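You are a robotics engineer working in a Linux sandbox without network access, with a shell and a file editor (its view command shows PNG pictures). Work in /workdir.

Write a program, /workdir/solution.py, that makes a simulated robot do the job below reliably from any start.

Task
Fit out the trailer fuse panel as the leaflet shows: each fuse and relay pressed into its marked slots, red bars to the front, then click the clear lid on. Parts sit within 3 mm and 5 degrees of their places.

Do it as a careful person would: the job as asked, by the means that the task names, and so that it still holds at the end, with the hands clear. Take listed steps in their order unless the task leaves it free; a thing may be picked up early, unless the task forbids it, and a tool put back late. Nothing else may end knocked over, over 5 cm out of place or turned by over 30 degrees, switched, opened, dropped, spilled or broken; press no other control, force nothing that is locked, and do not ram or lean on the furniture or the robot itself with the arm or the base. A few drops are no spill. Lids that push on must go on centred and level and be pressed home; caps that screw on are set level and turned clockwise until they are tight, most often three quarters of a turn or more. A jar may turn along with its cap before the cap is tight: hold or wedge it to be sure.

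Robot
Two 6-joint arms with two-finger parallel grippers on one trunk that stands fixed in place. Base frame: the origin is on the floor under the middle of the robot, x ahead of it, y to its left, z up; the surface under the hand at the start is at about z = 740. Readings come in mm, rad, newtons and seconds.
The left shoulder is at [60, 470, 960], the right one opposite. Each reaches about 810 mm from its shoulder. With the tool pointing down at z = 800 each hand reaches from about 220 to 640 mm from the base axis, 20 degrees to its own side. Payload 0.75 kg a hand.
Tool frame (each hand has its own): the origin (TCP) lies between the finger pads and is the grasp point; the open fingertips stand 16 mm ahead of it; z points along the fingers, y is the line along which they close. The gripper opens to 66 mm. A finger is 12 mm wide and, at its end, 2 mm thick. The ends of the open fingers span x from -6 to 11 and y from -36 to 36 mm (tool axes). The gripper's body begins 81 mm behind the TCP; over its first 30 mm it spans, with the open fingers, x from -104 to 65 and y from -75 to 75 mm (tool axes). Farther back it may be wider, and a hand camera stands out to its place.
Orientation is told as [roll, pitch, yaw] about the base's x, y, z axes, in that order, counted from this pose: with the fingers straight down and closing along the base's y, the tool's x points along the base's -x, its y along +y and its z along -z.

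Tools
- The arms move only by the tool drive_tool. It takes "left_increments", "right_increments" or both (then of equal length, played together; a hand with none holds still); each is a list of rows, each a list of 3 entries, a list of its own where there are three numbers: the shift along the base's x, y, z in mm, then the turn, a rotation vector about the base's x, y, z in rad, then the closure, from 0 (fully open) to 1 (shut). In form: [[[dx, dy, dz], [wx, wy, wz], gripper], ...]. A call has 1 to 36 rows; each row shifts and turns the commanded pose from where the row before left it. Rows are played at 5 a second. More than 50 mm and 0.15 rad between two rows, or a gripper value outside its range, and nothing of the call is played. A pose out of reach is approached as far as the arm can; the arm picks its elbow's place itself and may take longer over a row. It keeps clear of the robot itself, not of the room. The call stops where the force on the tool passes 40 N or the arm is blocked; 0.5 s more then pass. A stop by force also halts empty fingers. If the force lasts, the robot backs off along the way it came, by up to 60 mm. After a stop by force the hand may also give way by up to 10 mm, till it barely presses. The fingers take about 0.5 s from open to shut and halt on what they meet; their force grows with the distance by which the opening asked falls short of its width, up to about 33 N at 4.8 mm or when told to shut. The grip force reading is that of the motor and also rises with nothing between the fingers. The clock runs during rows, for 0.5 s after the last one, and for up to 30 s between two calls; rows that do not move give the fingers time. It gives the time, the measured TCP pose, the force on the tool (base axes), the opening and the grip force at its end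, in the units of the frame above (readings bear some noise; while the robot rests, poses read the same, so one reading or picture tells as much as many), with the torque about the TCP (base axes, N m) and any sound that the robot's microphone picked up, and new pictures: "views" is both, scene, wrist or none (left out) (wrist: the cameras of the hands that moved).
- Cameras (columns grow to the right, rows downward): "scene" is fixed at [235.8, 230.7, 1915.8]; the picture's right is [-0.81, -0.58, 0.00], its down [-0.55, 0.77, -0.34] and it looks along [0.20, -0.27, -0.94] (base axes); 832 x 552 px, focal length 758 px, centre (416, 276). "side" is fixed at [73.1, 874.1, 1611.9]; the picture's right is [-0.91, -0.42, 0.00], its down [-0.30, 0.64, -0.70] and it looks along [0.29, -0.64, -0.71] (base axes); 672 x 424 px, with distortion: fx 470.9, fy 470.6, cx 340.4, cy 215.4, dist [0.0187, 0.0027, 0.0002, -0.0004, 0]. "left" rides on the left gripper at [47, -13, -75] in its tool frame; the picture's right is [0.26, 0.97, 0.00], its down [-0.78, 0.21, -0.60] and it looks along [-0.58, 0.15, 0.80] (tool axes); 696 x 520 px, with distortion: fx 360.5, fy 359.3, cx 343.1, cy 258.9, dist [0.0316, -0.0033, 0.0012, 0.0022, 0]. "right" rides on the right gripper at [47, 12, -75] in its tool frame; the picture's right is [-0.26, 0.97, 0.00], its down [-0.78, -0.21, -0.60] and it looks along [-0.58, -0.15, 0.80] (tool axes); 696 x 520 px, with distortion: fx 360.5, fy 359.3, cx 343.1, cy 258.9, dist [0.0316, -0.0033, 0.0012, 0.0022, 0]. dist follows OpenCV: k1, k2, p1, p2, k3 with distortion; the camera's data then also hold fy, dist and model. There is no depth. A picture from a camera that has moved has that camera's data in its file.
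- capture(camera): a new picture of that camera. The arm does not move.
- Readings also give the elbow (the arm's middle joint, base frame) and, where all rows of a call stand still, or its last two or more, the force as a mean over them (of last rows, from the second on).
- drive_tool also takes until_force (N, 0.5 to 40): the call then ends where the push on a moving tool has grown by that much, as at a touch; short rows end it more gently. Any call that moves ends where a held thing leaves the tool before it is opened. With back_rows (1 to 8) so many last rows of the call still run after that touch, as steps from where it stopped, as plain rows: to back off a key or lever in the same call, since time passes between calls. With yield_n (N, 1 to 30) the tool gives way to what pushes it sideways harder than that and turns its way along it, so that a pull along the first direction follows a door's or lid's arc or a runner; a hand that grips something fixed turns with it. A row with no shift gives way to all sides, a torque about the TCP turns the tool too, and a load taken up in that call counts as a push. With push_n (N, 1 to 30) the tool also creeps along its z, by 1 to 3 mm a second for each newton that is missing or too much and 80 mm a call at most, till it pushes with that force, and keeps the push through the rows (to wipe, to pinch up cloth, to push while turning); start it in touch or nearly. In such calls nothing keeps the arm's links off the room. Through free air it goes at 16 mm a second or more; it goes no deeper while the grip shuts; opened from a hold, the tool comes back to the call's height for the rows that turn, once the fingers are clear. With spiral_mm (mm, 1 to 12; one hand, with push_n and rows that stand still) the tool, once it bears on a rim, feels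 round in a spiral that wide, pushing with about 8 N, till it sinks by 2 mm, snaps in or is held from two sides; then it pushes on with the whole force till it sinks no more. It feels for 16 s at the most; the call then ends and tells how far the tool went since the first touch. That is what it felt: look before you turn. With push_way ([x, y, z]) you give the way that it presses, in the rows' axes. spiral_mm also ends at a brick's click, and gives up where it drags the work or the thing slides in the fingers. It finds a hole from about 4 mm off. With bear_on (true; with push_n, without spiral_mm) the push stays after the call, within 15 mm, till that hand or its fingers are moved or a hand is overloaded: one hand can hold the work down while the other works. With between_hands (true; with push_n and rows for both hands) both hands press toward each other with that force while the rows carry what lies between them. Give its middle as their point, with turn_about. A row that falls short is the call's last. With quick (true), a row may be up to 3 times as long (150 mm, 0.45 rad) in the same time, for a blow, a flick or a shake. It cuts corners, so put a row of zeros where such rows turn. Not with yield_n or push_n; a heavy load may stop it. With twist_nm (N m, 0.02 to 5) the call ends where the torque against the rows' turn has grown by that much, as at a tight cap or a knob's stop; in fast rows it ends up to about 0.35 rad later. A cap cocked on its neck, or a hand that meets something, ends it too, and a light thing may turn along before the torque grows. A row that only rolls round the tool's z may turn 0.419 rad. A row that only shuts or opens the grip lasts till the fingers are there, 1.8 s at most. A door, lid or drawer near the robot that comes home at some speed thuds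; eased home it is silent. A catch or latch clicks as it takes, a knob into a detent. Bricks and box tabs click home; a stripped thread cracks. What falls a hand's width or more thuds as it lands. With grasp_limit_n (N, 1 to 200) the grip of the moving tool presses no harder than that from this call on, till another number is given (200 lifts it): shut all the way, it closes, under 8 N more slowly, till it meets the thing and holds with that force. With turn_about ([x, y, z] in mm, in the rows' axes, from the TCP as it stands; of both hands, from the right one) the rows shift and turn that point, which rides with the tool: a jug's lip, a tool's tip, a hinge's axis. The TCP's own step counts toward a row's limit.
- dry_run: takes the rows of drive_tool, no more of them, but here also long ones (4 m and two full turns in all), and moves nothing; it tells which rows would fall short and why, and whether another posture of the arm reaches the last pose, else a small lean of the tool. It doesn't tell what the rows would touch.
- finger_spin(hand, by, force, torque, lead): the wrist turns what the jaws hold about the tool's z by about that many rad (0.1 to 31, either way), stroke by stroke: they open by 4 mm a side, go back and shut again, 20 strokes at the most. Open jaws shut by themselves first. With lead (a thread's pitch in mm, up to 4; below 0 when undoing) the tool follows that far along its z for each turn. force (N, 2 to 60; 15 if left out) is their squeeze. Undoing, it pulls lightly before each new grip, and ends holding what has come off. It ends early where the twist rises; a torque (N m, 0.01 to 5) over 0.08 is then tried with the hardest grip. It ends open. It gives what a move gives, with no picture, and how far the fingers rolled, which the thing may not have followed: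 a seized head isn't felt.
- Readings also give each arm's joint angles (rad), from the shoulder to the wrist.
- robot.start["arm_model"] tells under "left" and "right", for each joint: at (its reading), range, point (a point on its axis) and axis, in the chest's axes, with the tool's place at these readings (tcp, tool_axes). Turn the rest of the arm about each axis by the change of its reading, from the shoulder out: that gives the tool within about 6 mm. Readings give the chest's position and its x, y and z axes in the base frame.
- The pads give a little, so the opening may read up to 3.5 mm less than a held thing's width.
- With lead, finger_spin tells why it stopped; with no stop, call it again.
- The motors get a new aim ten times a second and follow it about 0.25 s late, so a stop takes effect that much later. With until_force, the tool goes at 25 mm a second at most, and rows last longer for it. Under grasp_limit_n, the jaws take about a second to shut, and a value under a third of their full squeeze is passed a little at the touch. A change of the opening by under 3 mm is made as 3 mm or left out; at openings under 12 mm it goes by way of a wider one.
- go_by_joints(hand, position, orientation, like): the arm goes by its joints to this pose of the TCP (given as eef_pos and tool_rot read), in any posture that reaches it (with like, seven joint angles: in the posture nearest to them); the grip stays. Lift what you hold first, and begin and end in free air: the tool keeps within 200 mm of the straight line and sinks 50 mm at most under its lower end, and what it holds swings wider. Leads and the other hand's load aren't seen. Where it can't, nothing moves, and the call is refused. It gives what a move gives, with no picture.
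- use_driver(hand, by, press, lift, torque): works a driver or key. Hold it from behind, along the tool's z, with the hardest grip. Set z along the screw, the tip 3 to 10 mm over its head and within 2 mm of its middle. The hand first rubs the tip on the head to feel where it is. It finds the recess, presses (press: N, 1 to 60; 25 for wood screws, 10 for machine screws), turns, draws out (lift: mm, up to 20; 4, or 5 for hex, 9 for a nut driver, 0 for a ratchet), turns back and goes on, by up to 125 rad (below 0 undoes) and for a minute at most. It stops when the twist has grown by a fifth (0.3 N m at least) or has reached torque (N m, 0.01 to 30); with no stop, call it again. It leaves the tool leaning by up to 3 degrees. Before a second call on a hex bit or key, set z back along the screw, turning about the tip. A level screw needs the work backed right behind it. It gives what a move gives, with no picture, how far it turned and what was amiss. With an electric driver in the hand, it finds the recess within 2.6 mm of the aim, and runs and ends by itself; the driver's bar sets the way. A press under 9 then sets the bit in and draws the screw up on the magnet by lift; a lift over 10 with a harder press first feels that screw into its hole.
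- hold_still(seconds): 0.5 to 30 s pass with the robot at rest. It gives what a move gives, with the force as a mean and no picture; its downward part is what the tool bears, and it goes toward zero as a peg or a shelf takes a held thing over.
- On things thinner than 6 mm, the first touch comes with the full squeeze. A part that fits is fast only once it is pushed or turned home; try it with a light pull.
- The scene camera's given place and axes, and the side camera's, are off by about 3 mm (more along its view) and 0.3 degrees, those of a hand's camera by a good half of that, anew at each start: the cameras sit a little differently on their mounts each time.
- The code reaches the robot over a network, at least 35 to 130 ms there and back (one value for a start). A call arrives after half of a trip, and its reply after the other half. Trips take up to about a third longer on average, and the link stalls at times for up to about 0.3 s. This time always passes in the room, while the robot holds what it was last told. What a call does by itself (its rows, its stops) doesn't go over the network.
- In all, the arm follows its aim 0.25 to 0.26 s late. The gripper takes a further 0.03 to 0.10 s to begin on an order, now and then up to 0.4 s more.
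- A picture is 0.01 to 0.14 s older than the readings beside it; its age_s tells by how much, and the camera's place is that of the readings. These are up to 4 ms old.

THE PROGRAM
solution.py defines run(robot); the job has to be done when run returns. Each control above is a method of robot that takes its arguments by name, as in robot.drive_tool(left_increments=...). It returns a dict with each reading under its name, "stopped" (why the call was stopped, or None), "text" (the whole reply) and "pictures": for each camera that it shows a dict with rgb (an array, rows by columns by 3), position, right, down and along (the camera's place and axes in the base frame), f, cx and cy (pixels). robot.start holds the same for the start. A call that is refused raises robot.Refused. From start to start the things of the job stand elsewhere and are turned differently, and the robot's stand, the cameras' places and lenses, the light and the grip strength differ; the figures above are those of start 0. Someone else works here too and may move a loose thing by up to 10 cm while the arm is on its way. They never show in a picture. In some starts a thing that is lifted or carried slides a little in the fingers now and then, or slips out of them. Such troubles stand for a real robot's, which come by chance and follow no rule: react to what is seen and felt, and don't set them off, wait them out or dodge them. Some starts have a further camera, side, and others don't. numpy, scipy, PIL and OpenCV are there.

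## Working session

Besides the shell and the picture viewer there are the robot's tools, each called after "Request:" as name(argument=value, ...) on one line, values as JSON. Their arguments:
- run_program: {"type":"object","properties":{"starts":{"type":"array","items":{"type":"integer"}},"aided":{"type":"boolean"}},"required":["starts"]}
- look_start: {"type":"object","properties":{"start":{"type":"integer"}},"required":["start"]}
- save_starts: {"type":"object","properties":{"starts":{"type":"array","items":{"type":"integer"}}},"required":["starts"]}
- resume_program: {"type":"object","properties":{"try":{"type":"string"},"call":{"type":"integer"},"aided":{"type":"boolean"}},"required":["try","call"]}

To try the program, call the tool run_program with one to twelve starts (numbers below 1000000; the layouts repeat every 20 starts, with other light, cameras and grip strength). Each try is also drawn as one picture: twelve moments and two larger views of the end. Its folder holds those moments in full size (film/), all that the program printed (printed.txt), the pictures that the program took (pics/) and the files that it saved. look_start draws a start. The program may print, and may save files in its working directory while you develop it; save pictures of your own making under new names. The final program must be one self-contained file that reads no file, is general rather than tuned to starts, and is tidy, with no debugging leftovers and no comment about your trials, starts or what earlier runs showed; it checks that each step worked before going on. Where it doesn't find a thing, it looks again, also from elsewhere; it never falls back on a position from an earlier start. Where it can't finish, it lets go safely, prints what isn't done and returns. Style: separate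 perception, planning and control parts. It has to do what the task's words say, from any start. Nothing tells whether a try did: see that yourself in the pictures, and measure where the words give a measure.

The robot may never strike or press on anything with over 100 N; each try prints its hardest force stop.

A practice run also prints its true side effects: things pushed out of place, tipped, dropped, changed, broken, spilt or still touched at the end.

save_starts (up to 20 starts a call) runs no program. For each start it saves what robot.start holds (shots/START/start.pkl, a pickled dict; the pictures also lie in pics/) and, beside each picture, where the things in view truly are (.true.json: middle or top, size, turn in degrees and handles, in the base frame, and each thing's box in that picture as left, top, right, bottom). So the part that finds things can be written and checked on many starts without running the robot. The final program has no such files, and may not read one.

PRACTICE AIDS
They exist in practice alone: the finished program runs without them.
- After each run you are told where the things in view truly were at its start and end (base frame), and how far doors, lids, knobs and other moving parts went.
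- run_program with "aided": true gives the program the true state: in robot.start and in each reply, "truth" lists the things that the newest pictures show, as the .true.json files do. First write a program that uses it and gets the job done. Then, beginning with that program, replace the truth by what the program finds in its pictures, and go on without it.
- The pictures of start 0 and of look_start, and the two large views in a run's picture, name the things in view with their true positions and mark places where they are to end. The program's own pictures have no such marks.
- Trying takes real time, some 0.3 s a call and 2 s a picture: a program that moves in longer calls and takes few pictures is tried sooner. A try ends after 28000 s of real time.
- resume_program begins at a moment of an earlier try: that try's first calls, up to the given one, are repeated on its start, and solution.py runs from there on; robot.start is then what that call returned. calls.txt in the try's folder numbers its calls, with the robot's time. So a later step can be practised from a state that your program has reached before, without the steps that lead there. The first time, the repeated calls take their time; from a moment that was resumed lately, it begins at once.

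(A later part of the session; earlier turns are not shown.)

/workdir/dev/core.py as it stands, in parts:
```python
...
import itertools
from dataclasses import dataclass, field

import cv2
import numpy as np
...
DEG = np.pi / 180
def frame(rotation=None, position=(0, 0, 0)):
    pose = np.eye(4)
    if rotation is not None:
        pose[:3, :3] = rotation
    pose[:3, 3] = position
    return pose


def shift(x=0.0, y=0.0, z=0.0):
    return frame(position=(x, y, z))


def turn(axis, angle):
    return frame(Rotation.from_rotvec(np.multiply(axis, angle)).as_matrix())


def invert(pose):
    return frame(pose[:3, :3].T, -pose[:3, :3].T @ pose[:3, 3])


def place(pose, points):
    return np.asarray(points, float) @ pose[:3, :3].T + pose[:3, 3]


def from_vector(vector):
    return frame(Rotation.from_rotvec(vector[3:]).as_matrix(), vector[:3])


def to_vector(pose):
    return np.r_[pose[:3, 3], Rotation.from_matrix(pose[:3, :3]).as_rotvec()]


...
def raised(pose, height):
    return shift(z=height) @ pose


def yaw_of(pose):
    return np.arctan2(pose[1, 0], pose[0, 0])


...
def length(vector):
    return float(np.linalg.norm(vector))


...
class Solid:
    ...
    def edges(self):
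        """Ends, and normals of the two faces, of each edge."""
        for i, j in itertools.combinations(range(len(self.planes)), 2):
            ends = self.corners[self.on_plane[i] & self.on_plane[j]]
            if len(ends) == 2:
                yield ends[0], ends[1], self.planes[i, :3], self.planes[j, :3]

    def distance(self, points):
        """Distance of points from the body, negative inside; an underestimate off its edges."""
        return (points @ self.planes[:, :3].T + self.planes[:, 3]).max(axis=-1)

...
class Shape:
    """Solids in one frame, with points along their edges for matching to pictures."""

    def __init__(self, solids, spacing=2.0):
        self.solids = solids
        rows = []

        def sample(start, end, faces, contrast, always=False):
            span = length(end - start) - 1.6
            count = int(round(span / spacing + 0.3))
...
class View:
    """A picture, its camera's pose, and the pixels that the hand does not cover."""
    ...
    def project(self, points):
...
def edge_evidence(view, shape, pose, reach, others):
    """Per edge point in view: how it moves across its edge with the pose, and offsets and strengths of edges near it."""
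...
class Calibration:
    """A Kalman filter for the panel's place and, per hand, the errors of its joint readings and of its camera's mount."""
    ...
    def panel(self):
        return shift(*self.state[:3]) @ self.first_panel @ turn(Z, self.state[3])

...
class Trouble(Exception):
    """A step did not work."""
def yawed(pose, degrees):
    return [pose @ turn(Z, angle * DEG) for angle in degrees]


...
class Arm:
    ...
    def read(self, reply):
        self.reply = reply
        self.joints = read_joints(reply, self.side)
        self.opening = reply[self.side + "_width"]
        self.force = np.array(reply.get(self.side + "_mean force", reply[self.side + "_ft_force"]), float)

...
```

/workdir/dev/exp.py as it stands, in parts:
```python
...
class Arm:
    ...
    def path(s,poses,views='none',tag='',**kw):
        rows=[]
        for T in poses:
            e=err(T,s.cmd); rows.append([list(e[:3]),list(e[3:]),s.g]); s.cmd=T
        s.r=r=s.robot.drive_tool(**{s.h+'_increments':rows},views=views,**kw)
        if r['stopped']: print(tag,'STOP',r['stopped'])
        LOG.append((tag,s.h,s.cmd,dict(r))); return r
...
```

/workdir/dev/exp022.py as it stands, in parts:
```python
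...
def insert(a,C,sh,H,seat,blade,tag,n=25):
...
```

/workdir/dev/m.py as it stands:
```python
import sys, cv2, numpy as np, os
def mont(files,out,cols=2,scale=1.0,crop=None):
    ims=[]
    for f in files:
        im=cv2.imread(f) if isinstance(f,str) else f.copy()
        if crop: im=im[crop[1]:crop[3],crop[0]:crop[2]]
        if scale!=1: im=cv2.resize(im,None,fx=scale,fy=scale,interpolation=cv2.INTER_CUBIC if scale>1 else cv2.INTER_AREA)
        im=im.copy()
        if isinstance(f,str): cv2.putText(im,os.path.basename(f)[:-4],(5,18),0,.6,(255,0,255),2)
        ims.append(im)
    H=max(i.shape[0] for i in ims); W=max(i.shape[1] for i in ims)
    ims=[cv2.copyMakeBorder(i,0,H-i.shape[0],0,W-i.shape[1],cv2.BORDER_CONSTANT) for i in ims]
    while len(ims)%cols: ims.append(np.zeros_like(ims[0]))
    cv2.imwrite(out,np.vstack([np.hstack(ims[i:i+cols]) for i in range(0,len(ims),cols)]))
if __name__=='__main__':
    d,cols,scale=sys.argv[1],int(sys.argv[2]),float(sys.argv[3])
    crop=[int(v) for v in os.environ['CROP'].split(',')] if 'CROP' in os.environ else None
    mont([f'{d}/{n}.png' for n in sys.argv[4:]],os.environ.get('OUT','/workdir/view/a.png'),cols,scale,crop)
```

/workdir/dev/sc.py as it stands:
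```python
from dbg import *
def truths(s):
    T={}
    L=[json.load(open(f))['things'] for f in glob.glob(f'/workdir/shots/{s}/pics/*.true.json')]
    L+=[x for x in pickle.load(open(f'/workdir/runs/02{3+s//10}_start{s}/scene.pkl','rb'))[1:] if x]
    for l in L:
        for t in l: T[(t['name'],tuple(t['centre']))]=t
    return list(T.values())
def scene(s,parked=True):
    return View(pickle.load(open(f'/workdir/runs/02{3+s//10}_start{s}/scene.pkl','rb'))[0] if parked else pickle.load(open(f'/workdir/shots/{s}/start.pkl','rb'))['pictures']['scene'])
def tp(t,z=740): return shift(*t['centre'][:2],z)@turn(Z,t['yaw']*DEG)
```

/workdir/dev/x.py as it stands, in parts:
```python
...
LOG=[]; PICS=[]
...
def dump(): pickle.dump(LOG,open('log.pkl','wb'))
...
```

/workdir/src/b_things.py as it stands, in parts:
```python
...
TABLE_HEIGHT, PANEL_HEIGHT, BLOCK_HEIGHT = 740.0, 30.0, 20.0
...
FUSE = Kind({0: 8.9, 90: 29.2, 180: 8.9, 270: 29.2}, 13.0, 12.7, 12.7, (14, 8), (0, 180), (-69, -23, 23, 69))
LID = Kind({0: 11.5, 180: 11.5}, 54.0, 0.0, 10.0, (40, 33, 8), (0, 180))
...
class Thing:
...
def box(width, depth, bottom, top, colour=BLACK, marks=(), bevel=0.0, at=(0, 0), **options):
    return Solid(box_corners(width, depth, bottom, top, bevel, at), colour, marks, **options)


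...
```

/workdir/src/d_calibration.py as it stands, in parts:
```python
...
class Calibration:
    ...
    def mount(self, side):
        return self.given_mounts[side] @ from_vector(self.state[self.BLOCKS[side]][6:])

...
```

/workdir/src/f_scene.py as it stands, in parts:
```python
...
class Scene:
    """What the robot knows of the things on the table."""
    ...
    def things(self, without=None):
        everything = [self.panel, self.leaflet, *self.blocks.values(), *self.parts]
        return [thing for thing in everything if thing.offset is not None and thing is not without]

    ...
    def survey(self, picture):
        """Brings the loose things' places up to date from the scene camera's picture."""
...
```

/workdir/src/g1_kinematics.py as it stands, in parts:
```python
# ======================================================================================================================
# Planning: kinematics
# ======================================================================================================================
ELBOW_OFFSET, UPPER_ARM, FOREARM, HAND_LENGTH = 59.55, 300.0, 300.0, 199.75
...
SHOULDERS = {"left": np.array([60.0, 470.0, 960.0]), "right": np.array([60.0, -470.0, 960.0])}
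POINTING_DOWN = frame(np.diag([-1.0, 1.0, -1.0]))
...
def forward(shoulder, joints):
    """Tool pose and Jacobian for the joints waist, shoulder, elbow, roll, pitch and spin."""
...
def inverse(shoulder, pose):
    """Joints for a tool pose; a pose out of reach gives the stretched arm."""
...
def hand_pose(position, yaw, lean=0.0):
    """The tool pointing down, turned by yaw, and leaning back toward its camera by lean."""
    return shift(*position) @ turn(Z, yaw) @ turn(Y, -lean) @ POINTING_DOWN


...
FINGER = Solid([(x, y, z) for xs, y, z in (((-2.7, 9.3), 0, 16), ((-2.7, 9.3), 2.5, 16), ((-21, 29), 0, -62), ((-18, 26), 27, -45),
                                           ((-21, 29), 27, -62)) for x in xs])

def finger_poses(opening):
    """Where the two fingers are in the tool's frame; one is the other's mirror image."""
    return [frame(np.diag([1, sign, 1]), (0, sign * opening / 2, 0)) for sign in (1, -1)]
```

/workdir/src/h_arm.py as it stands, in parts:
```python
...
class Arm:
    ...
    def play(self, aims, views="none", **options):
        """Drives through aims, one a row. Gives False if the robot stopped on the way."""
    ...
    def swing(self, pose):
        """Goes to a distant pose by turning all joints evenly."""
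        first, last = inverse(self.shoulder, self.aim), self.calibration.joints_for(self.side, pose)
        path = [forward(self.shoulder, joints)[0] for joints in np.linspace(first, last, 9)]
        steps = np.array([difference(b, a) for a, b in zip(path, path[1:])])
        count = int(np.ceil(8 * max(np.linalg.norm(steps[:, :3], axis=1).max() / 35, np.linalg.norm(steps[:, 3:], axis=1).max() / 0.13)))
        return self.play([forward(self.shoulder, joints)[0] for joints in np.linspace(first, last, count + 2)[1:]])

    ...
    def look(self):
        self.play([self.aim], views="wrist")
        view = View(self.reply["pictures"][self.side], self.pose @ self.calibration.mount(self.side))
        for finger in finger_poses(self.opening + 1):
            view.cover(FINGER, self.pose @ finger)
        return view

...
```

```bash
cd /workdir; mv src/b_things.py src/b1_things.py; mv src/g1_kinematics.py src/b2_robot.py; python3 - <<'E'
s=open('src/b2_robot.py').read()
s=s.replace("# Planning: kinematics","# The robot")
s=s.replace('''

def finger_poses''','''
# The rail that the fingers run on, the camera, the bracket opposite it, and the wrist.
HAND_BODY = [box(58, 152, -96, -62, at=(1, 0)), box(46, 60, -110, -64, at=(43, 0)), box(98, 70, -135, -85, at=(-69, 0)),
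             box(90, 90, -230, -96)]


def finger_poses''')
open('src/b2_robot.py','w').write(s)
E
cat > src/g_planning.py <<'E'
# ======================================================================================================================
# Planning
# ======================================================================================================================
JOINT_RANGE = np.array([[-2.9, -1.7, 0.5, -2.8, 0.25, -2.88], [2.9, 1.15, 2.95, 2.8, 2.1, 2.88]])
JOINT_COMFORT = np.array([0.3, 0.16, 0.3, 1.9, 0.55, 0.3])  # margins within which a posture counts as strained
WRIST_REACH, TRAVEL_LEVEL, STROKE_HEIGHT = 595.0, 900.0, 40.0
REST_POSES = {"left": hand_pose((250, 520, 1010), 0), "right": hand_pose((250, -520, 1010), 0)}


def strain(side, pose):
    """How near the joints are to their limits; infinite for a pose that the arm can't work in."""
    joints = inverse(SHOULDERS[side], pose)
    margins = np.minimum(joints - JOINT_RANGE[0], JOINT_RANGE[1] - joints)
    return np.inf if margins.min() < 0 else float(np.sum(np.maximum(1 - margins / JOINT_COMFORT, 0) ** 2))


def within_reach(side, pose):
    wrist = pose[:3, 3] - HAND_LENGTH * pose[:3, 2] - SHOULDERS[side]
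    return shift(*wrist * min(WRIST_REACH / length(wrist) - 1, 0)) @ pose


class Obstacles:
    """The table and the hulls of things, for telling how far a hand keeps from them."""

    def __init__(self, things):
        bodies = [(solid, thing.pose) for thing in things for solid in thing.hull]
        self.points = np.vstack([place(pose, solid.outline) for solid, pose in bodies])
        self.planes = np.array([solid.planes @ invert(pose) for solid, pose in bodies])

    def gap(self, bodies):
        """The least distance from (solid, pose) pairs."""
        corners = np.vstack([place(pose, solid.corners) for solid, pose in bodies])
        near = self.points[((self.points > corners.min(axis=0) - 40) & (self.points < corners.max(axis=0) + 40)).all(axis=1)]
        return min(corners[:, 2].min() - TABLE_HEIGHT,
                   (self.planes[..., :3] @ corners.T + self.planes[..., 3:]).max(axis=1).min(),
                   *(solid.distance(place(invert(pose), near)).min(initial=40) for solid, pose in bodies))

    def body_gap(self, tool):
        return self.gap([(solid, tool) for solid in HAND_BODY])

    def finger_gap(self, tool, opening):
        return self.gap([(FINGER, tool @ finger) for finger in finger_poses(opening)])

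    def opening(self, tool, width):
        """How far to open round something so as to keep as clear of it as of its neighbours."""
        def room(play):
            return min(play, self.finger_gap(tool, width + 2 * play) + 1.5)

        return width + 2 * max((2.5, 4, 6, 9), key=lambda play: room(play) + 0.01 * play)


def route(side, start, goal, obstacles):
    """Poses that lead up, across and down to a goal, clear of the obstacles. The wrist's joints turn evenly."""
    shoulder = SHOULDERS[side]
    for level in max(TRAVEL_LEVEL, min(start[2, 3], goal[2, 3])) + np.arange(0, 201, 50):
        ends = [within_reach(side, raised(pose, max(level - pose[2, 3], 0))) for pose in (start, goal)]
        postures = np.linspace(*(inverse(shoulder, pose) for pose in ends), 13)
        across = [within_reach(side, frame(forward(shoulder, joints)[0][:3, :3], position))
                  for joints, position in zip(postures, np.linspace(*(pose[:3, 3] for pose in ends), 13))]
        if obstacles is None or min(obstacles.body_gap(pose) for pose in across) > 20:
            break
    return across + [goal]


def viewpoints(side, panel, obstacles, count):
    """Poses from which a hand's camera sees the panel, in postures as unlike one another as can be."""
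    poses = []
    for yaw, lean in itertools.product(range(-120, 121, 20), (5, 20, 35, 50)):
        for distance in (90, 130, 170, 210, 250):
            target = place(panel, (-40 if side == "left" else 40, 0, 0))
            pose = hand_pose(target, yaw * DEG, lean * DEG) @ shift(0.2 * distance, 0, -distance)
            if strain(side, pose) < 0.8 and obstacles.body_gap(pose) > 40 and obstacles.finger_gap(pose, 66) > 55:
                poses.append((distance, pose))
                break
    wrists = np.array([inverse(SHOULDERS[side], pose)[3:] * (1.5, 1.5, 1) for _, pose in poses])
    remoteness = np.array([distance / 120 for distance, _ in poses])
    chosen = [int(np.argmin(remoteness + np.linalg.norm(wrists - wrists.mean(axis=0), axis=1)))]
    while len(chosen) < count:
        novelty = np.linalg.norm(wrists[:, None] - wrists[chosen], axis=2).min(axis=1)
        chosen.append(int(np.argmax(np.minimum(novelty, 1.3) / remoteness)))
    return [poses[index][1] for index in sorted(chosen, key=lambda index: wrists[index, 2])]


@dataclass(eq=False)
class Grasp:
    side: str
    tool: np.ndarray  # in the part's frame
    width: float
    cost: float = 0.0


@dataclass(eq=False)
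class Place:
    """Where a part can be put: its seat, or somewhere to take hold of it anew."""
    carrier: Thing
    offset: np.ndarray
    final: bool = False
    onward: float = 0.0  # cost of the rest of the way to the seat

    pose = Thing.pose


class Planner:
    """Finds how to get one part to its seat, by way of a place to change hands or grip where one hold won't do."""

    CHANGE_COST = 3.0

    def __init__(self, scene, part):
        self.scene, self.part = scene, part
        self.obstacles = Obstacles(scene.things(without=part))
        kind = part.kind
        self.grasps = [Grasp(side, hand_pose((0, 0, kind.hold + higher), yaw * DEG, lean * DEG) @ shift(-3, 0, -8), width,
                             ((lean - 20) / 35) ** 2 + 0.15 * higher)
                       for side in SIDES for yaw, width in kind.widths.items() for lean in range(-30, 51, 10)
                       for higher in ((0, 4) if kind is not LID else (0,))]

    def cost(self, grasp, pose, guided):
        """Of holding the part at a pose; a guided part keeps the fingers more exactly in their place."""
        tool = pose @ grasp.tool
        cost = max(strain(grasp.side, tool), strain(grasp.side, raised(tool, 55)))
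        if cost < np.inf:
            margins = np.array([self.obstacles.body_gap(tool) - 8, self.obstacles.finger_gap(tool, grasp.width + 5) - (0 if guided else 1.5)])
            cost += np.inf if margins.min() < 0 else 2 * np.sum(np.maximum(1 - margins / (20, 3), 0) ** 2)
        return cost

    def best_place(self, grasp, places):
        return min(((self.cost(grasp, place.pose, True) + place.onward, place) for place in places), key=lambda choice: choice[0])

    def best_grasp(self, pose, places):
        best = (np.inf, None)
        for grasp in self.grasps:
            cost = grasp.cost + self.cost(grasp, pose, False)
            if cost < best[0]:
                best = min(best, (cost + self.best_place(grasp, places)[0], grasp), key=lambda choice: choice[0])
        return best

    @cached_property
    def seats(self):
        """The way round in which the lettering reads from the front is preferred."""
        return [Place(self.scene.panel, self.part.seat @ turn(Z, yaw * DEG), True, yaw / 120) for yaw in self.part.kind.ways_round]

    @cached_property
    def stopovers(self):
        scene, part = self.scene, self.part
        if part.kind is FUSE:
            places = [Place(scene.panel, other.seat @ turn(Z, yaw * DEG)) for other in scene.parts for yaw in (0, 180)
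                      if other.kind is FUSE and other is not part and not other.fast]
        else:
            places = [Place(None, pose) for spot in self.free_spots() for pose in yawed(raised(spot, part.kind.blades), range(0, 360, 45))]
        for stopover in places:
            stopover.onward = self.CHANGE_COST + self.best_grasp(stopover.pose, self.seats)[0]
        return places

    def free_spots(self):
        """Spots on the table beside the panel with room for the part, the nearest on either side."""
        size = np.abs(self.part.hull[0].corners[:, :2]).max() + 45
        column, spots = box(2 * size, 2 * size, 45, 200), []
        for sign in (-1, 1):
            for x, y in itertools.product(range(160, 400, 20), (-40, -80, 0, 40)):
                spot = self.scene.panel.pose @ shift(sign * x, y, -PANEL_HEIGHT)
                if np.linalg.norm((self.obstacles.points - spot[:3, 3])[:, :2], axis=1).min() > size:
                    spots.append(spot)
                    break
        return spots

    def choose_grasp(self):
        cost, grasp = self.best_grasp(self.part.pose, self.seats)
        if cost > self.CHANGE_COST:
            cost, grasp = self.best_grasp(self.part.pose, self.seats + self.stopovers)
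        if grasp is None:
            raise Trouble(f"no hand can bring {self.part.name} to its place")
        print('   grasp', grasp.side, round(cost, 2), to_vector(grasp.tool @ POINTING_DOWN) * D6)  # dbg
        return grasp

    def choose_place(self, grasp):
        cost, chosen = self.best_place(grasp, self.seats)
        if cost > self.CHANGE_COST:
            cost, chosen = self.best_place(grasp, self.seats + self.stopovers)
        if cost == np.inf:
            raise Trouble(f"{self.part.name} can't be put anywhere as it is held")
        print('   place', chosen.final, round(cost, 2), to_vector(chosen.offset) * D6)  # dbg
        return chosen


E
python3 - <<'E'
s=open('/workdir/src/a_geometry.py').read()
s=s.replace("from dataclasses import dataclass, field\n","from dataclasses import dataclass\nfrom functools import cached_property\n")
s=s.replace('''    def distance(self, points):''','''    @cached_property
    def outline(self):
        """Points along the edges."""
        return np.vstack([np.linspace(start, end, 2 + int(length(end - start) / 6)) for start, end, *_ in self.edges()])

    def distance(self, points):''')
open('/workdir/src/a_geometry.py','w').write(s)
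E
cat > dev/build.py <<'E'
"""build.py -> dev/core.py ; build.py dev -> also solution.py with hooks ; build.py final -> tidy solution.py"""
import glob,sys
src=''.join(open(f).read() for f in sorted(glob.glob('/workdir/src/*.py'))).rstrip()+'\n'
hooks=open('/workdir/dev/hooks.py').read()
open('/workdir/dev/core.py','w').write(src+hooks)
if 'dev' in sys.argv: open('/workdir/solution.py','w').write(src+hooks+'\nSNAP=True\n'+''.join(open(f).read() for f in sys.argv[2:]))
if 'final' in sys.argv: open('/workdir/solution.py','w').write(''.join(l for l in src.splitlines(True) if not l.rstrip().endswith('# dbg')))
E
cat > dev/hooks.py <<'E'

import pickle, builtins, time, traceback
np.set_printoptions(suppress=True,linewidth=200,precision=1)
D6=np.array([1,1,1,1/DEG,1/DEG,1/DEG])
SNAP=False; LOG=[]; OUT=[]; CALL=[0]
def print(*a,**k):
    line=' '.join(map(str,a))
    if not SNAP: return builtins.print(line,**k)
    with open('trace.txt','a') as f: f.write('%3d %s\n'%(CALL[0],line))
    if not line.startswith(' '): builtins.print(line)
def draw(v,items,s=2.,crop=None,gam=.7,text='',pad=25):
    im=((v.rgb[:,:,::-1]/255.)**gam*255); im[v.free==0]*=np.array([1,.8,.8]); im=im.astype(np.uint8); pts=[]
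    for shape,pose in items:
        e=edge_evidence(v,shape,pose,2,())
        if e is None: continue
        _,pos,w,px=e; good=((np.abs(pos)<.9)&(w>.12)).any(1); pts.append((px,good))
    if crop=='auto' and pts:
        P=np.vstack([p for p,_ in pts]); c=(P.min(0)+P.max(0))/2; r=max(np.ptp(P,axis=0))/2+pad; o=c-r; s=s/(2*r); size=(int(round(2*r*s)),)*2
    else:
        if crop=='auto': s=s/im.shape[1]
        o=np.zeros(2); size=(int(im.shape[1]*s),int(im.shape[0]*s))
    im=cv2.warpAffine(im,np.array([[s,0,-o[0]*s],[0,s,-o[1]*s]]),size,flags=cv2.INTER_CUBIC)
    for px,good in pts:
        for p,g in zip(px,good): cv2.circle(im,tuple(np.round((p-o)*s*16).astype(int).tolist()),int(16*max(.7,min(1.6,s*.5))),(0,255,0) if g else (255,0,255),-1,cv2.LINE_AA,4)
    cv2.putText(im,text,(4,16),0,.55,(0,0,0),3); cv2.putText(im,text,(4,16),0,.55,(0,255,255),1)
    return im
def snap(v,items,name):
    if not SNAP: return
    cv2.imwrite('v%03d_%s.jpg'%(CALL[0],name),draw(v,items,480,'auto',pad=50),[cv2.IMWRITE_JPEG_QUALITY,92])
    LOG.append(('view',CALL[0],name,v.pose.copy(),[o for _,o in v.riders],[p.copy() for _,p in items]))
class Rec:
    def __init__(s,robot): s.r=robot; s.start=robot.start; s.Refused=robot.Refused
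    def __getattr__(s,name):
        def call(**kw):
            r=getattr(s.r,name)(**kw); CALL[0]+=1; LOG.append((name,CALL[0],kw,{k:v for k,v in r.items() if k!='pictures'}))
            extra=[l[:150] for l in r['text'].split('\n') if any(w in l.lower() for w in ('sound','click','thud','heard','slip','short','stopp'))]
            if r.get('stopped') or extra: print('   !!',name,r.get('stopped'),extra)
            return r
        return call
if 'run' in globals():
    _run=run
    def run(robot):
        t0=time.process_time()
        try: _run(Rec(robot))
        finally:
            pickle.dump(LOG,open('log.pkl','wb')); print('   cpu %.0f s'%(time.process_time()-t0))
E
cat > dev/dbg.py <<'E'
import sys; sys.path.insert(0,'/workdir/dev')
import json, pickle, glob, os, time
import cv2, numpy as np
import core
from core import *
from m import mont
def load(base):
    d=json.load(open(base+'.json')); d['rgb']=cv2.imread(base+'.png')[:,:,::-1].copy(); return d
def show(ims,cols,f='a'): mont(ims,f'/workdir/view/{f}.png',cols)
E
python3 dev/build.py; cd dev; cat > t43.py <<'E'
from sc import *
from multiprocessing import Pool
cv2.setNumThreads(1)
def one(s):
    st=pickle.load(open(f'/workdir/shots/{s}/start.pkl','rb'))
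    S=Scene(Calibration(st)); t0=time.time()
    S.survey(pickle.load(open(f'/workdir/runs/02{3+s//10}_start{s}/scene.pkl','rb'))[0])
    pickle.dump(S,open(f'scenes/{s}.pkl','wb'))
    return s,[(int(p.offset[1,3]),round(yaw_of(p.offset)/DEG)) for p in S.parts[:7]],S.lid.pose[:2,3],round(time.time()-t0)
os.makedirs('scenes',exist_ok=True)
with Pool(2) as p:
    for r in p.imap(one,range(20)): print(*r)
E
OMP_NUM_THREADS=1 python3 t43.py
```

```text
0 [(-64, -90), (64, 0), (0, 90), (-23, 0), (69, 0), (-69, 0), (23, 0)] [410.2 -11.6] 20
1 [(-64, -90), (64, 0), (0, 90), (-23, 0), (69, 0), (-69, 0), (23, 0)] [ 327.2 -113.7] 21
2 [(-64, -90), (64, 0), (0, 90), (-23, 0), (69, 0), (-69, 0), (23, 0)] [272.1 -81.1] 20
3 [(-64, -90), (64, 0), (0, 90), (-23, 0), (69, 0), (-69, 0), (23, 0)] [296.7  -1.2] 23
4 [(-64, -90), (64, 0), (0, 90), (-23, 0), (69, 0), (-69, 0), (23, 0)] [292.2   5.9] 21
5 [(-64, -90), (64, 0), (0, 90), (-23, 0), (69, 0), (-69, 0), (23, 0)] [ 311.4 -185.4] 21
6 [(-64, -90), (64, 0), (0, 90), (-23, 0), (69, 0), (-69, 0), (23, 0)] [349.8  17.3] 20
7 [(-64, -90), (64, 0), (0, 90), (-23, 0), (69, 0), (-69, 0), (23, 0)] [264.8 -19.1] 20
8 [(-64, -90), (64, 0), (0, 90), (-23, 0), (69, 0), (-69, 0), (23, 0)] [252. -61.] 20
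9 [(-64, -90), (64, 0), (0, 90), (-23, 0), (69, 0), (-69, 0), (23, 0)] [300.   -8.7] 20
10 [(-64, -90), (64, 0), (0, 90), (-23, 0), (69, 0), (-69, 0), (23, 0)] [313.5 -71.2] 18
11 [(-64, -90), (64, 0), (0, 90), (-23, 0), (69, 0), (-69, 0), (23, 0)] [ 241.7 -125.3] 19
12 [(-64, -90), (64, 0), (0, 90), (-23, 0), (69, 0), (-69, 0), (23, 0)] [325.6 -31.7] 18
13 [(-64, -90), (64, 0), (0, 90), (-23, 0), (69, 0), (-69, 0), (23, 0)] [ 255.6 -211.7] 20
14 [(-64, -90), (64, 0), (0, 90), (-23, 0), (69, 0), (-69, 0), (23, 0)] [ 361.4 -215.3] 19
15 [(-64, -90), (64, 0), (0, 90), (-23, 0), (69, 0), (-69, 0), (23, 0)] [298.8 -25. ] 18
16 [(-64, -90), (64, 0), (0, 90), (-23, 0), (69, 0), (-69, 0), (23, 0)] [263.3  -7.9] 20
17 [(-64, -90), (64, 0), (0, 90), (-23, 0), (69, 0), (-69, 0), (23, 0)] [355.6 -93.2] 20
18 [(-64, -90), (64, 0), (0, 90), (-23, 0), (69, 0), (-69, 0), (23, 0)] [348.8   4.5] 20
19 [(-64, -90), (64, 0), (0, 90), (-23, 0), (69, 0), (-69, 0), (23, 0)] [373.1 -38.7] 20
```

```bash
cd /workdir/dev; cat > t44.py <<'E'
from sc import *
from multiprocessing import Pool
core.print=lambda *a,**k:None
def desc(g):
    R=(g.tool@POINTING_DOWN); lean=-np.arcsin(-R[2,0])/DEG; return '%s%d/%d%s'%(g.side[0].upper(),round(yaw_of(R)/DEG)%360,round(lean),'h' if place(g.tool,(3,0,8))[2]>16 and g.width!=11.5 else '')
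def one(s):
    S=pickle.load(open(f'scenes/{s}.pkl','rb')); out='%2d '%s; t0=time.time()
    O=Obstacles(S.things())
    for side in SIDES: vp=viewpoints(side,S.panel.pose,O,4)
    for part in S.parts:
        for hop in range(3):
            P=Planner(S,part)
            try: g=P.choose_grasp(); pl=P.choose_place(g)
            except Trouble as e: out+='FAIL'; break
            c=P.cost(g,part.pose,False)+P.cost(g,pl.pose,True)
            out+='%s(%.1f)%s'%(desc(g),c,'r' if pl.final and pl.onward else '' if pl.final else '>')
            part.carrier,part.offset=pl.carrier,pl.offset
            if pl.final: part.fast=True; break
        out+=' '
    return out+' %.0fs'%(time.time()-t0)
with Pool(2) as p:
    for r in p.imap(one,range(20)): print(r)
E
OMP_NUM_THREADS=1 python3 t44.py
```

```text
/workdir/dev/core.py:910: RuntimeWarning: Mean of empty slice.
  chosen = [int(np.argmin(remoteness + np.linalg.norm(wrists - wrists.mean(axis=0), axis=1)))]
numpy/_core/_methods.py:144: RuntimeWarning: invalid value encountered in scalar divide
  ret = ret.dtype.type(ret / rcount)
/workdir/dev/core.py:910: RuntimeWarning: Mean of empty slice.
  chosen = [int(np.argmin(remoteness + np.linalg.norm(wrists - wrists.mean(axis=0), axis=1)))]
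numpy/_core/_methods.py:144: RuntimeWarning: invalid value encountered in scalar divide
  ret = ret.dtype.type(ret / rcount)
multiprocessing.pool.RemoteTraceback: 
"""
Traceback (most recent call last):
  File "/workdir/dev/t44.py", line 9, in one
    for side in SIDES: vp=viewpoints(side,S.panel.pose,O,4)
                          ~~~~~~~~~~^^^^^^^^^^^^^^^^^^^^^^^
  File "/workdir/dev/core.py", line 910, in viewpoints
    chosen = [int(np.argmin(remoteness + np.linalg.norm(wrists - wrists.mean(axis=0), axis=1)))]
                                         ~~~~~~~~~~~~~~^^^^^^^^^^^^^^^^^^^^^^^^^^^^^^^^^^^^^^
numpy.exceptions.AxisError: axis 1 is out of bounds for array of dimension 1
"""

The above exception was the direct cause of the following exception:

Traceback (most recent call last):
  File "/workdir/dev/t44.py", line 22, in <module>
    for r in p.imap(one,range(20)): print(r)
             ~~~~~~^^^^^^^^^^^^^^^
numpy.exceptions.AxisError: axis 1 is out of bounds for array of dimension 1
```

```bash
cd /workdir; sed -i 's/corners.min(axis=0) - 40/corners.min(axis=0) - 60/; s/corners.max(axis=0) + 40/corners.max(axis=0) + 60/; s/min(initial=40)/min(initial=60)/; s/finger_gap(pose, 66) > 55/finger_gap(pose, 66) > 50/' src/g_planning.py; python3 dev/build.py; cd dev; OMP_NUM_THREADS=1 python3 t44.py 2>&1 | tail -30
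```

```text
 0 R90/30(0.5) R90/40h(1.8) FAIL FAIL FAIL L0/40h(1.1) L90/20(0.4)>L0/30(0.4) R180/40(0.3)  4s
 1 R90/20(0.0) R180/20(0.0) R90/20(0.1) R180/20(0.3) L0/40h(2.3) R180/10(0.0) L0/20(0.5) R180/10(0.0)  2s
 2 R0/20(0.0) R0/10(0.0) R180/20(0.0) R180/50h(1.0) L0/30h(0.6) L0/20(0.8) L0/10(0.1) R180/10(0.0)  0s
 3 R90/10(0.0) R180/20(0.0) R90/30(0.5) L0/30h(2.4) L0/20(0.9) L0/10(0.4) L0/10(0.1) R180/10(0.0)  2s
 4 R180/20(0.0) R180/30(0.5) FAIL L90/30h(0.1) L0/10(0.1) L0/10(0.2) L0/10(0.1) L0/20(0.1)  2s
 5 R0/10(0.0) R0/20(0.0) R270/10(0.0) R180/10(0.1) R180/20(0.3) R180/10(0.0) R180/10(0.0) R0/20(0.0)  1s
 6 R90/20(0.0) R180/30(0.1) R90/50h(1.3) FAIL L0/30h(1.1) L0/30(0.7) L0/20(0.3) R180/20(0.0)  2s
 7 R90/20(0.0) R180/20(0.0) R90/30(0.0) L0/20(0.9) L0/10(0.1) L0/10(0.1) L0/10(0.1) R180/10(0.0)  1s
 8 R0/20(0.0) R270/20(0.0) R180/20(0.0) R180/30(0.8) R180/30(0.8) L0/30(0.6) L0/20(0.3) R180/10(0.0)  1s
 9 R90/20(0.0) R180/30(0.1) L270/40h(2.8)>L90/10(0.0) L0/20(0.7) L0/10(0.1) L0/0(0.0) L180/10(0.0) L0/20(0.1)  2s
10 R90/20(0.0) R180/20(0.0) R90/20(0.0) R180/40h(0.6) L0/40h(3.7) L0/30(0.7) L0/20(0.3) R180/10(0.0)  1s
11 R90/20(0.1) R0/20(0.0) R270/10(0.1) R180/20(0.4) L0/30h(0.3) R180/10(0.1) L0/10(0.0) L0/30(0.1)  1s
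12 R90/20(0.0) R180/20(0.0) R90/30(0.5) R180/50h(1.7) L0/30h(0.2) L0/20(0.8) L0/10(0.1) R180/20(0.1)  0s
13 R0/10(0.1) R0/20(0.0) R270/20(0.0) R180/30(0.7) L90/40h(0.5)>R180/10(0.0) R180/10(0.3) L0/40h(0.1) R180/0(0.0)  2s
14 R90/10(0.0) R180/20(0.0) R90/20(0.0) R180/30(0.6) R180/40h(1.8) R180/20(0.3) R180/30h(0.9) R180/20(0.0)  0s
15 R90/10(0.1) R180/20(0.2) R90/30(0.8) L270/10(0.1)>L0/30(1.5) L0/20(0.8) L0/10(0.3) L0/10(0.2) L0/20(0.1)  2s
16 R90/20(0.0) R180/20(0.4) R0/10(0.1)>R180/30(1.0) L0/10(0.3) L0/10(0.1) L180/10(0.1) L180/10(0.0) R180/20(0.0)  2s
17 R90/20(0.0) R180/20(0.0) R90/30(0.1) FAIL FAIL L0/50h(1.8) L0/30h(0.6) R180/20(0.1)  4s
18 R180/20(0.2) R180/30(0.3) R90/50(1.3) FAIL L0/40h(2.2) L0/30(1.1) L0/20(0.4) R180/20(0.1)  3s
19 R180/20(0.1) R180/30(0.3) FAIL L0/50h(2.8) L0/40h(0.5) L0/20(1.3) L0/10(0.3) R180/20(0.1)  3s
```

```bash
cd /workdir/dev; cat > t45.py <<'E'
from t44d import *
s,k=int(sys.argv[1]),int(sys.argv[2])
S=pickle.load(open(f'scenes/{s}.pkl','rb'))
for p in S.parts[:k]: p.carrier,p.offset,p.fast=S.panel,p.seat,True
part=S.parts[k]; P=Planner(S,part); print(part.pose[:3,3],yaw_of(part.pose)/DEG,S.panel.pose[:3,3])
def info(g,pose):
    T=pose@g.tool; q=inverse(SHOULDERS[g.side],T); return '[sh %.2f el %.2f ro %.1f pi %.2f sp %.1f st %.1f body %.0f fin %.1f]'%(*q[1:],strain(g.side,T),P.obstacles.body_gap(T),P.obstacles.finger_gap(T,g.width+5))
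for g in P.grasps:
    if desc(g).endswith('h'): continue
    a=strain(g.side,part.pose@g.tool); b=strain(g.side,P.seats[0].pose@g.tool)
    if eval(sys.argv[3]): print(desc(g),info(g,part.pose),info(g,P.seats[0].pose))
E
sed -n '1,5p' t44.py > t44d.py; sed -i '/core.print/d' t44d.py; python3 t45.py 6 3 "b<9"; python3 t45.py 4 2 "b<9"
```

```text
[428.6 155.1 760. ] -91.99999999999999 [496.9 -29.  770. ]
L0/50 [sh 0.68 el 1.85 ro -1.4 pi 0.82 sp 2.3 st 0.1 body 31 fin 3.0] [sh 1.14 el 0.81 ro -0.9 pi 0.75 sp 1.4 st 0.9 body 1 fin 0.3]
R0/-30 [sh 1.39 el 0.20 ro 0.3 pi 1.13 sp 2.5 st inf body 9 fin 3.2] [sh 0.78 el 1.40 ro 0.6 pi 0.77 sp 1.7 st 0.0 body 35 fin 3.2]
R0/-20 [sh 1.36 el 0.20 ro 0.2 pi 1.29 sp 2.6 st inf body 29 fin 3.5] [sh 0.81 el 1.28 ro 0.4 pi 0.88 sp 2.0 st 0.0 body 44 fin 3.5]
R0/-10 [sh 1.35 el 0.20 ro 0.1 pi 1.44 sp 2.6 st inf body 38 fin 4.1] [sh 0.86 el 1.13 ro 0.2 pi 1.04 sp 2.2 st 0.0 body 51 fin 4.1]
R0/0 [sh 1.35 el 0.20 ro 0.0 pi 1.60 sp 2.6 st inf body 60 fin 5.0] [sh 0.95 el 0.94 ro 0.0 pi 1.25 sp 2.3 st 0.0 body 53 fin 5.0]
R0/10 [sh 1.35 el 0.20 ro -0.1 pi 1.75 sp 2.7 st inf body 56 fin 4.0] [sh 1.10 el 0.66 ro -0.1 pi 1.51 sp 2.4 st 0.7 body 41 fin 4.0]
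R90/-10 [sh 1.35 el 0.20 ro 0.2 pi 1.68 sp 1.0 st inf body 41 fin 4.1] [sh 1.15 el 0.56 ro 0.1 pi 1.57 sp 0.7 st 1.6 body 47 fin 4.1]
R90/0 [sh 1.35 el 0.20 ro 0.0 pi 1.60 sp 1.1 st inf body 44 fin 5.0] [sh 0.97 el 0.90 ro 0.0 pi 1.27 sp 0.7 st 0.0 body 51 fin 5.0]
R90/10 [sh 1.35 el 0.20 ro -0.2 pi 1.52 sp 1.1 st inf body 37 fin 4.0] [sh 0.87 el 1.12 ro -0.1 pi 1.04 sp 0.9 st 0.0 body 48 fin 4.0]
R90/20 [sh 1.36 el 0.20 ro -0.3 pi 1.45 sp 1.2 st inf body 31 fin 3.3] [sh 0.80 el 1.28 ro -0.3 pi 0.85 sp 1.0 st 0.0 body 38 fin 3.3]
R90/30 [sh 1.38 el 0.20 ro -0.5 pi 1.38 sp 1.3 st inf body 27 fin 2.9] [sh 0.76 el 1.42 ro -0.6 pi 0.72 sp 1.3 st 0.0 body 24 fin 2.9]
R90/40 [sh 1.41 el 0.20 ro -0.7 pi 1.33 sp 1.3 st inf body 22 fin 2.8] [sh 0.75 el 1.52 ro -1.0 pi 0.67 sp 1.7 st 0.1 body 13 fin 2.8]
R90/50 [sh 1.45 el 0.20 ro -0.9 pi 1.30 sp 1.4 st inf body 12 fin 2.5] [sh 0.78 el 1.59 ro -1.3 pi 0.71 sp 2.0 st 0.1 body 0 fin 3.0]
R180/-10 [sh 1.35 el 0.20 ro -0.1 pi 1.75 sp -0.5 st inf body 55 fin 4.1] [sh 1.13 el 0.60 ro -0.1 pi 1.54 sp -0.8 st 1.2 body 41 fin 4.1]
R180/0 [sh 1.35 el 0.20 ro 0.0 pi 1.60 sp -0.5 st inf body 47 fin 5.0] [sh 0.97 el 0.90 ro 0.0 pi 1.27 sp -0.8 st 0.0 body 53 fin 5.0]
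R180/10 [sh 1.35 el 0.20 ro 0.1 pi 1.45 sp -0.5 st inf body 42 fin 4.0] [sh 0.88 el 1.10 ro 0.2 pi 1.06 sp -0.9 st 0.0 body 51 fin 4.0]
R180/20 [sh 1.36 el 0.20 ro 0.2 pi 1.29 sp -0.6 st inf body 31 fin 3.3] [sh 0.81 el 1.26 ro 0.4 pi 0.89 sp -1.1 st 0.0 body 44 fin 3.3]
R180/30 [sh 1.38 el 0.20 ro 0.3 pi 1.13 sp -0.6 st inf body 17 fin 2.9] [sh 0.78 el 1.38 ro 0.6 pi 0.77 sp -1.4 st 0.0 body 42 fin 2.9]
R180/40 [sh 1.42 el 0.20 ro 0.5 pi 0.97 sp -0.8 st inf body 6 fin 2.8] [sh 0.78 el 1.47 ro 1.0 pi 0.74 sp -1.7 st 0.0 body 34 fin 2.8]
R180/50 [sh 1.27 el 0.58 ro 0.8 pi 0.68 sp -1.1 st inf body 0 fin 3.0] [sh 0.80 el 1.53 ro 1.3 pi 0.78 sp -2.0 st 0.0 body 21 fin 3.0]
R270/-30 [sh 1.39 el 0.20 ro -0.5 pi 1.38 sp -1.9 st inf body 27 fin 3.2] [sh 0.76 el 1.44 ro -0.6 pi 0.71 sp -1.8 st 0.0 body 17 fin 3.2]
R270/-20 [sh 1.36 el 0.20 ro -0.3 pi 1.45 sp -2.0 st inf body 31 fin 3.5] [sh 0.79 el 1.31 ro -0.4 pi 0.84 sp -2.1 st 0.0 body 36 fin 3.5]
R270/-10 [sh 1.35 el 0.20 ro -0.2 pi 1.52 sp -2.0 st inf body 35 fin 4.1] [sh 0.85 el 1.15 ro -0.1 pi 1.02 sp -2.3 st 0.0 body 54 fin 4.1]
R270/0 [sh 1.35 el 0.20 ro 0.0 pi 1.60 sp -2.1 st inf body 43 fin 5.0] [sh 0.95 el 0.94 ro 0.0 pi 1.25 sp -2.4 st 0.0 body 57 fin 5.0]
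R270/10 [sh 1.35 el 0.20 ro 0.2 pi 1.68 sp -2.1 st inf body 42 fin 4.0] [sh 1.11 el 0.63 ro 0.1 pi 1.53 sp -2.4 st 0.9 body 47 fin 4.0]
[ 371.3 -176.5  760. ] -18.999999999999996 [451.4  22.  770. ]
L0/0 [sh 1.34 el 0.20 ro 0.0 pi 1.60 sp -0.8 st inf body 60 fin 7.0] [sh 1.01 el 0.82 ro 0.0 pi 1.31 sp 0.8 st 0.0 body 35 fin 7.0]
L0/10 [sh 1.35 el 0.20 ro 0.1 pi 1.48 sp -0.8 st inf body 47 fin 6.0] [sh 0.90 el 1.04 ro -0.1 pi 1.09 sp 0.9 st 0.0 body 33 fin 6.0]
L0/20 [sh 1.36 el 0.20 ro 0.3 pi 1.36 sp -0.9 st inf body 38 fin 5.3] [sh 0.83 el 1.21 ro -0.3 pi 0.91 sp 1.1 st 0.0 body 33 fin 4.7]
L0/30 [sh 1.38 el 0.20 ro 0.4 pi 1.25 sp -1.0 st inf body 30 fin 4.9] [sh 0.80 el 1.34 ro -0.6 pi 0.78 sp 1.3 st 0.0 body 32 fin 4.9]
L0/40 [sh 1.41 el 0.20 ro 0.6 pi 1.15 sp -1.1 st inf body 22 fin 4.8] [sh 0.79 el 1.44 ro -0.9 pi 0.74 sp 1.7 st 0.0 body 31 fin 4.7]
L0/50 [sh 1.45 el 0.20 ro 0.8 pi 1.07 sp -1.2 st inf body 10 fin 5.0] [sh 0.81 el 1.50 ro -1.3 pi 0.77 sp 2.0 st 0.0 body 23 fin 4.6]
L90/0 [sh 1.34 el 0.20 ro 0.0 pi 1.60 sp -2.4 st inf body 60 fin 7.0] [sh 1.01 el 0.82 ro 0.0 pi 1.31 sp -0.8 st 0.0 body 17 fin 7.0]
L90/10 [sh 1.35 el 0.20 ro 0.1 pi 1.73 sp -2.4 st inf body 60 fin 6.0] [sh 0.90 el 1.05 ro 0.1 pi 1.08 sp -0.9 st 0.0 body 34 fin 6.0]
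L90/20 [sh 1.36 el 0.20 ro 0.2 pi 1.85 sp -2.4 st inf body 60 fin 5.3] [sh 0.82 el 1.23 ro 0.3 pi 0.88 sp -1.0 st 0.0 body 46 fin 5.3]
L90/30 [sh 1.38 el 0.20 ro 0.4 pi 1.96 sp -2.4 st inf body 60 fin 4.9] [sh 0.78 el 1.36 ro 0.6 pi 0.75 sp -1.3 st 0.0 body 39 fin 4.9]
L90/40 [sh 1.40 el 0.20 ro 0.5 pi 2.07 sp -2.4 st inf body 50 fin 4.8] [sh 0.78 el 1.47 ro 1.0 pi 0.69 sp -1.6 st 0.0 body 30 fin 4.8]
L90/50 [sh 1.43 el 0.20 ro 0.6 pi 2.18 sp -2.3 st inf body 33 fin 5.0] [sh 0.79 el 1.54 ro 1.3 pi 0.73 sp -2.0 st 0.1 body 23 fin 5.0]
L180/-30 [sh 1.39 el 0.20 ro 0.4 pi 1.25 sp 2.2 st inf body 16 fin 5.2] [sh 0.79 el 1.36 ro -0.6 pi 0.78 sp -1.8 st 0.0 body 18 fin 5.2]
L180/-20 [sh 1.36 el 0.20 ro 0.3 pi 1.36 sp 2.2 st inf body 33 fin 5.5] [sh 0.82 el 1.23 ro -0.4 pi 0.89 sp -2.0 st 0.0 body 33 fin 4.7]
L180/-10 [sh 1.35 el 0.20 ro 0.1 pi 1.48 sp 2.3 st inf body 50 fin 6.1] [sh 0.89 el 1.07 ro -0.2 pi 1.07 sp -2.2 st 0.0 body 33 fin 6.1]
L180/0 [sh 1.34 el 0.20 ro 0.0 pi 1.60 sp 2.3 st inf body 60 fin 7.0] [sh 0.99 el 0.86 ro 0.0 pi 1.29 sp -2.3 st 0.0 body 35 fin 7.0]
L270/-30 [sh 1.38 el 0.20 ro 0.3 pi 1.96 sp 0.8 st inf body 55 fin 5.2] [sh 0.78 el 1.38 ro 0.6 pi 0.74 sp 1.8 st 0.0 body 18 fin 5.2]
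L270/-20 [sh 1.36 el 0.20 ro 0.2 pi 1.84 sp 0.7 st inf body 60 fin 5.5] [sh 0.82 el 1.25 ro 0.3 pi 0.87 sp 2.1 st 0.0 body 32 fin 5.5]
L270/-10 [sh 1.35 el 0.20 ro 0.1 pi 1.72 sp 0.8 st inf body 60 fin 6.1] [sh 0.88 el 1.08 ro 0.1 pi 1.06 sp 2.3 st 0.0 body 51 fin 6.1]
L270/0 [sh 1.34 el 0.20 ro 0.0 pi 1.60 sp 0.8 st inf body 60 fin 7.0] [sh 0.99 el 0.86 ro 0.0 pi 1.29 sp 2.4 st 0.0 body 43 fin 7.0]
R180/40 [sh 0.84 el 1.38 ro 0.5 pi 1.45 sp -2.5 st 0.0 body 22 fin 4.8] [sh 1.14 el 0.71 ro 0.6 pi 0.86 sp -1.1 st 1.0 body 3 fin 4.8]
R180/50 [sh 0.94 el 1.26 ro 0.6 pi 1.61 sp -2.5 st 0.0 body 10 fin 5.0] [sh 1.10 el 0.90 ro 1.0 pi 0.74 sp -1.4 st 0.5 body -8 fin 2.1]
```

```bash
cd /workdir; cat > dev/e25.py <<'E'
def run(robot):
    robot=Rec(robot); C=Calibration(robot.start); A={h:Arm(robot,h,C) for h in SIDES}; out=[]
    l,r=A['left'],A['right']
    r.swing(hand_pose((330,-40,860),0))
    cam=frame(np.array([(-1,0,0),(0,0,-1),(0,-1,0)],float).T,(330,240,950))@turn(X,0*DEG)
    for roll in (0,):
        T=cam@turn(Z,roll*DEG)@invert(C.mount('left')); print(inverse(l.shoulder,T),T[:3,3])
        l.swing(raised(T,60)); l.go(T)
    for yaw,g in ((0,66),(0,10),(45,10),(90,10),(135,10),(180,10),(-45,10),(-90,10)):
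        r.closure=1-g/66
        r.swing(hand_pose((330,-40,860),yaw*DEG)); r.play([r.aim]*3); v=l.look(); r.read(l.reply)
        out.append((v.rgb.astype(np.uint8),l.reply['pictures']['left'],r.pose,r.opening,C.mount('right')))
    pickle.dump(out,open('hand.pkl','wb'))
E
python3 dev/build.py dev dev/e25.py; cd dev; python3 -c "
from dbg import *
st=pickle.load(open('../shots/3/start.pkl','rb')); C=Calibration(st)
cam=frame(np.array([(-1,0,0),(0,0,-1),(0,-1,0)],float).T,(330,240,950))
for roll in (0,90,180,-90):
  T=cam@turn(Z,roll*DEG)@invert(C.mount('left')); print(inverse(SHOULDERS['left'],T),T[:3,3])
print(inverse(SHOULDERS['right'],hand_pose((330,-40,860),180*DEG)),inverse(SHOULDERS['right'],hand_pose((330,-40,860),-90*DEG)))
"
```

```text
[-0.5  0.8  2.2 -2.2  2.1  0.1] [329.1 149.9 955.6]
[-0.4  0.6  1.8 -1.4  1.7  1.1] [324.4 149.9 949.1]
[-0.5  0.1  2.2 -1.3  0.8  2.2] [330.9 149.9 944.4]
[-0.8  0.2  2.6 -3.   1.3 -1.4] [335.6 149.9 950.9]
[ 1.   0.6  1.3  0.   1.2 -2.1] [1.  0.6 1.3 0.  1.2 2.6]
```

```bash
cd /workdir; sed -i 's/for roll in (0,)/for roll in (180,)/; s/(330,240,950)/(330,250,950)/' dev/e25.py; python3 dev/build.py dev dev/e25.py
```

```text
(no output)
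```

Request:
run_program(starts=[3], aided=true)

```text
start 3: the program ran to its end; ended at 45 s after 27 calls; force stops 0; side effects: none; picture: runs/025_start3/film.png
truly, at the start (base frame, mm): plug-in relay middle [440.0, -211.0, 767.0], turned -13.0 degrees; plug-in relay middle [503.0, -225.0, 767.0], turned -103.0 degrees; plug-in relay middle [378.0, -197.0, 767.0], turned 167.0 degrees; maxi fuse middle [466.0, 222.0, 765.0], turned -61.0 degrees; maxi fuse middle [385.0, 178.0, 765.0], turned -61.0 degrees; maxi fuse middle [507.0, 244.0, 765.0], turned -61.0 degrees; maxi fuse middle [426.0, 200.0, 765.0], turned -61.0 degrees; clear panel lid middle [297.0, 2.0, 770.0], turned -99.0 degrees; wooden fuse block middle [446.0, 211.0, 750.0], turned -61.0 degrees; banded short socket middle [360.0, 385.0, 759.0], turned -61.0 degrees; wooden relay block middle [440.0, -211.0, 750.0], turned -103.0 degrees; banded short socket middle [435.0, 380.0, 759.0], turned -77.0 degrees; banded deep socket middle [520.0, 380.0, 778.0], turned -109.0 degrees; banded short socket middle [370.0, 450.0, 759.0], turned -135.0 degrees; banded short socket middle [445.0, 445.0, 759.0], turned -93.0 degrees; fuse panel leaflet middle [682.0, -89.0, 873.0], turned -83.0 degrees
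truly, at the end (base frame, mm): plug-in relay middle [440.0, -211.0, 767.0], turned -13.0 degrees; plug-in relay middle [503.0, -225.0, 767.0], turned -103.0 degrees; plug-in relay middle [378.0, -197.0, 767.0], turned 167.0 degrees; maxi fuse middle [466.0, 222.0, 765.0], turned -61.0 degrees; maxi fuse middle [385.0, 178.0, 765.0], turned -61.0 degrees; maxi fuse middle [507.0, 244.0, 765.0], turned -61.0 degrees; maxi fuse middle [426.0, 200.0, 765.0], turned -61.0 degrees; clear panel lid middle [297.0, 2.0, 770.0], turned -99.0 degrees; wooden relay block middle [440.0, -211.0, 750.0], turned -103.0 degrees; wooden fuse block middle [446.0, 211.0, 750.0], turned -61.0 degrees; banded short socket middle [360.0, 385.0, 759.0], turned -61.0 degrees; banded short socket middle [435.0, 380.0, 759.0], turned -77.0 degrees; banded deep socket middle [520.0, 380.0, 778.0], turned -109.0 degrees; fuse panel leaflet middle [682.0, -89.0, 873.0], turned -83.0 degrees; banded short socket middle [445.0, 445.0, 759.0], turned -93.0 degrees; banded deep socket middle [530.0, 450.0, 778.0], turned -125.0 degrees
[-0.5  0.1  2.2 -1.3  0.8  2.2] [330.9 159.9 944.4]
```

```bash
cd /workdir/dev; cat > t46.py <<'E'
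from dbg import *
D=pickle.load(open('../runs/025_start3/hand.pkl','rb')); ims=[]
off=from_vector(np.array(eval(sys.argv[1]),float)/D6) if len(sys.argv)>1 else np.eye(4)
for k in (0,1,3,5,7,2):
    rgb,pic,T,op,M=D[k]; v=View(pic); v.pose=v.pose@off
    im=((v.rgb[:,:,::-1]/255.)**.45*255).astype(np.uint8); s=1.4; im=cv2.resize(im,None,fx=s,fy=s,interpolation=cv2.INTER_CUBIC)
    for solid,pose,c in [(b,T,(0,255,255)) for b in HAND_BODY]+[(FINGER,T@f,(255,0,255)) for f in finger_poses(op)]:
        for a,b,*_ in solid.edges():
            cv2.polylines(im,[((v.project(place(pose,np.linspace(a,b,5)))+.5)*s).astype(np.int32)],False,c,1,cv2.LINE_AA)
    c=v.project(place(T,(0,0,-75)))*s
    ims.append(cv2.getRectSubPix(im[::-1,::-1].copy(),(500,440),(im.shape[1]-float(c[0]),im.shape[0]-float(c[1]))))
show(ims,3)
E
python3 t46.py
```

```text
(no output)
```

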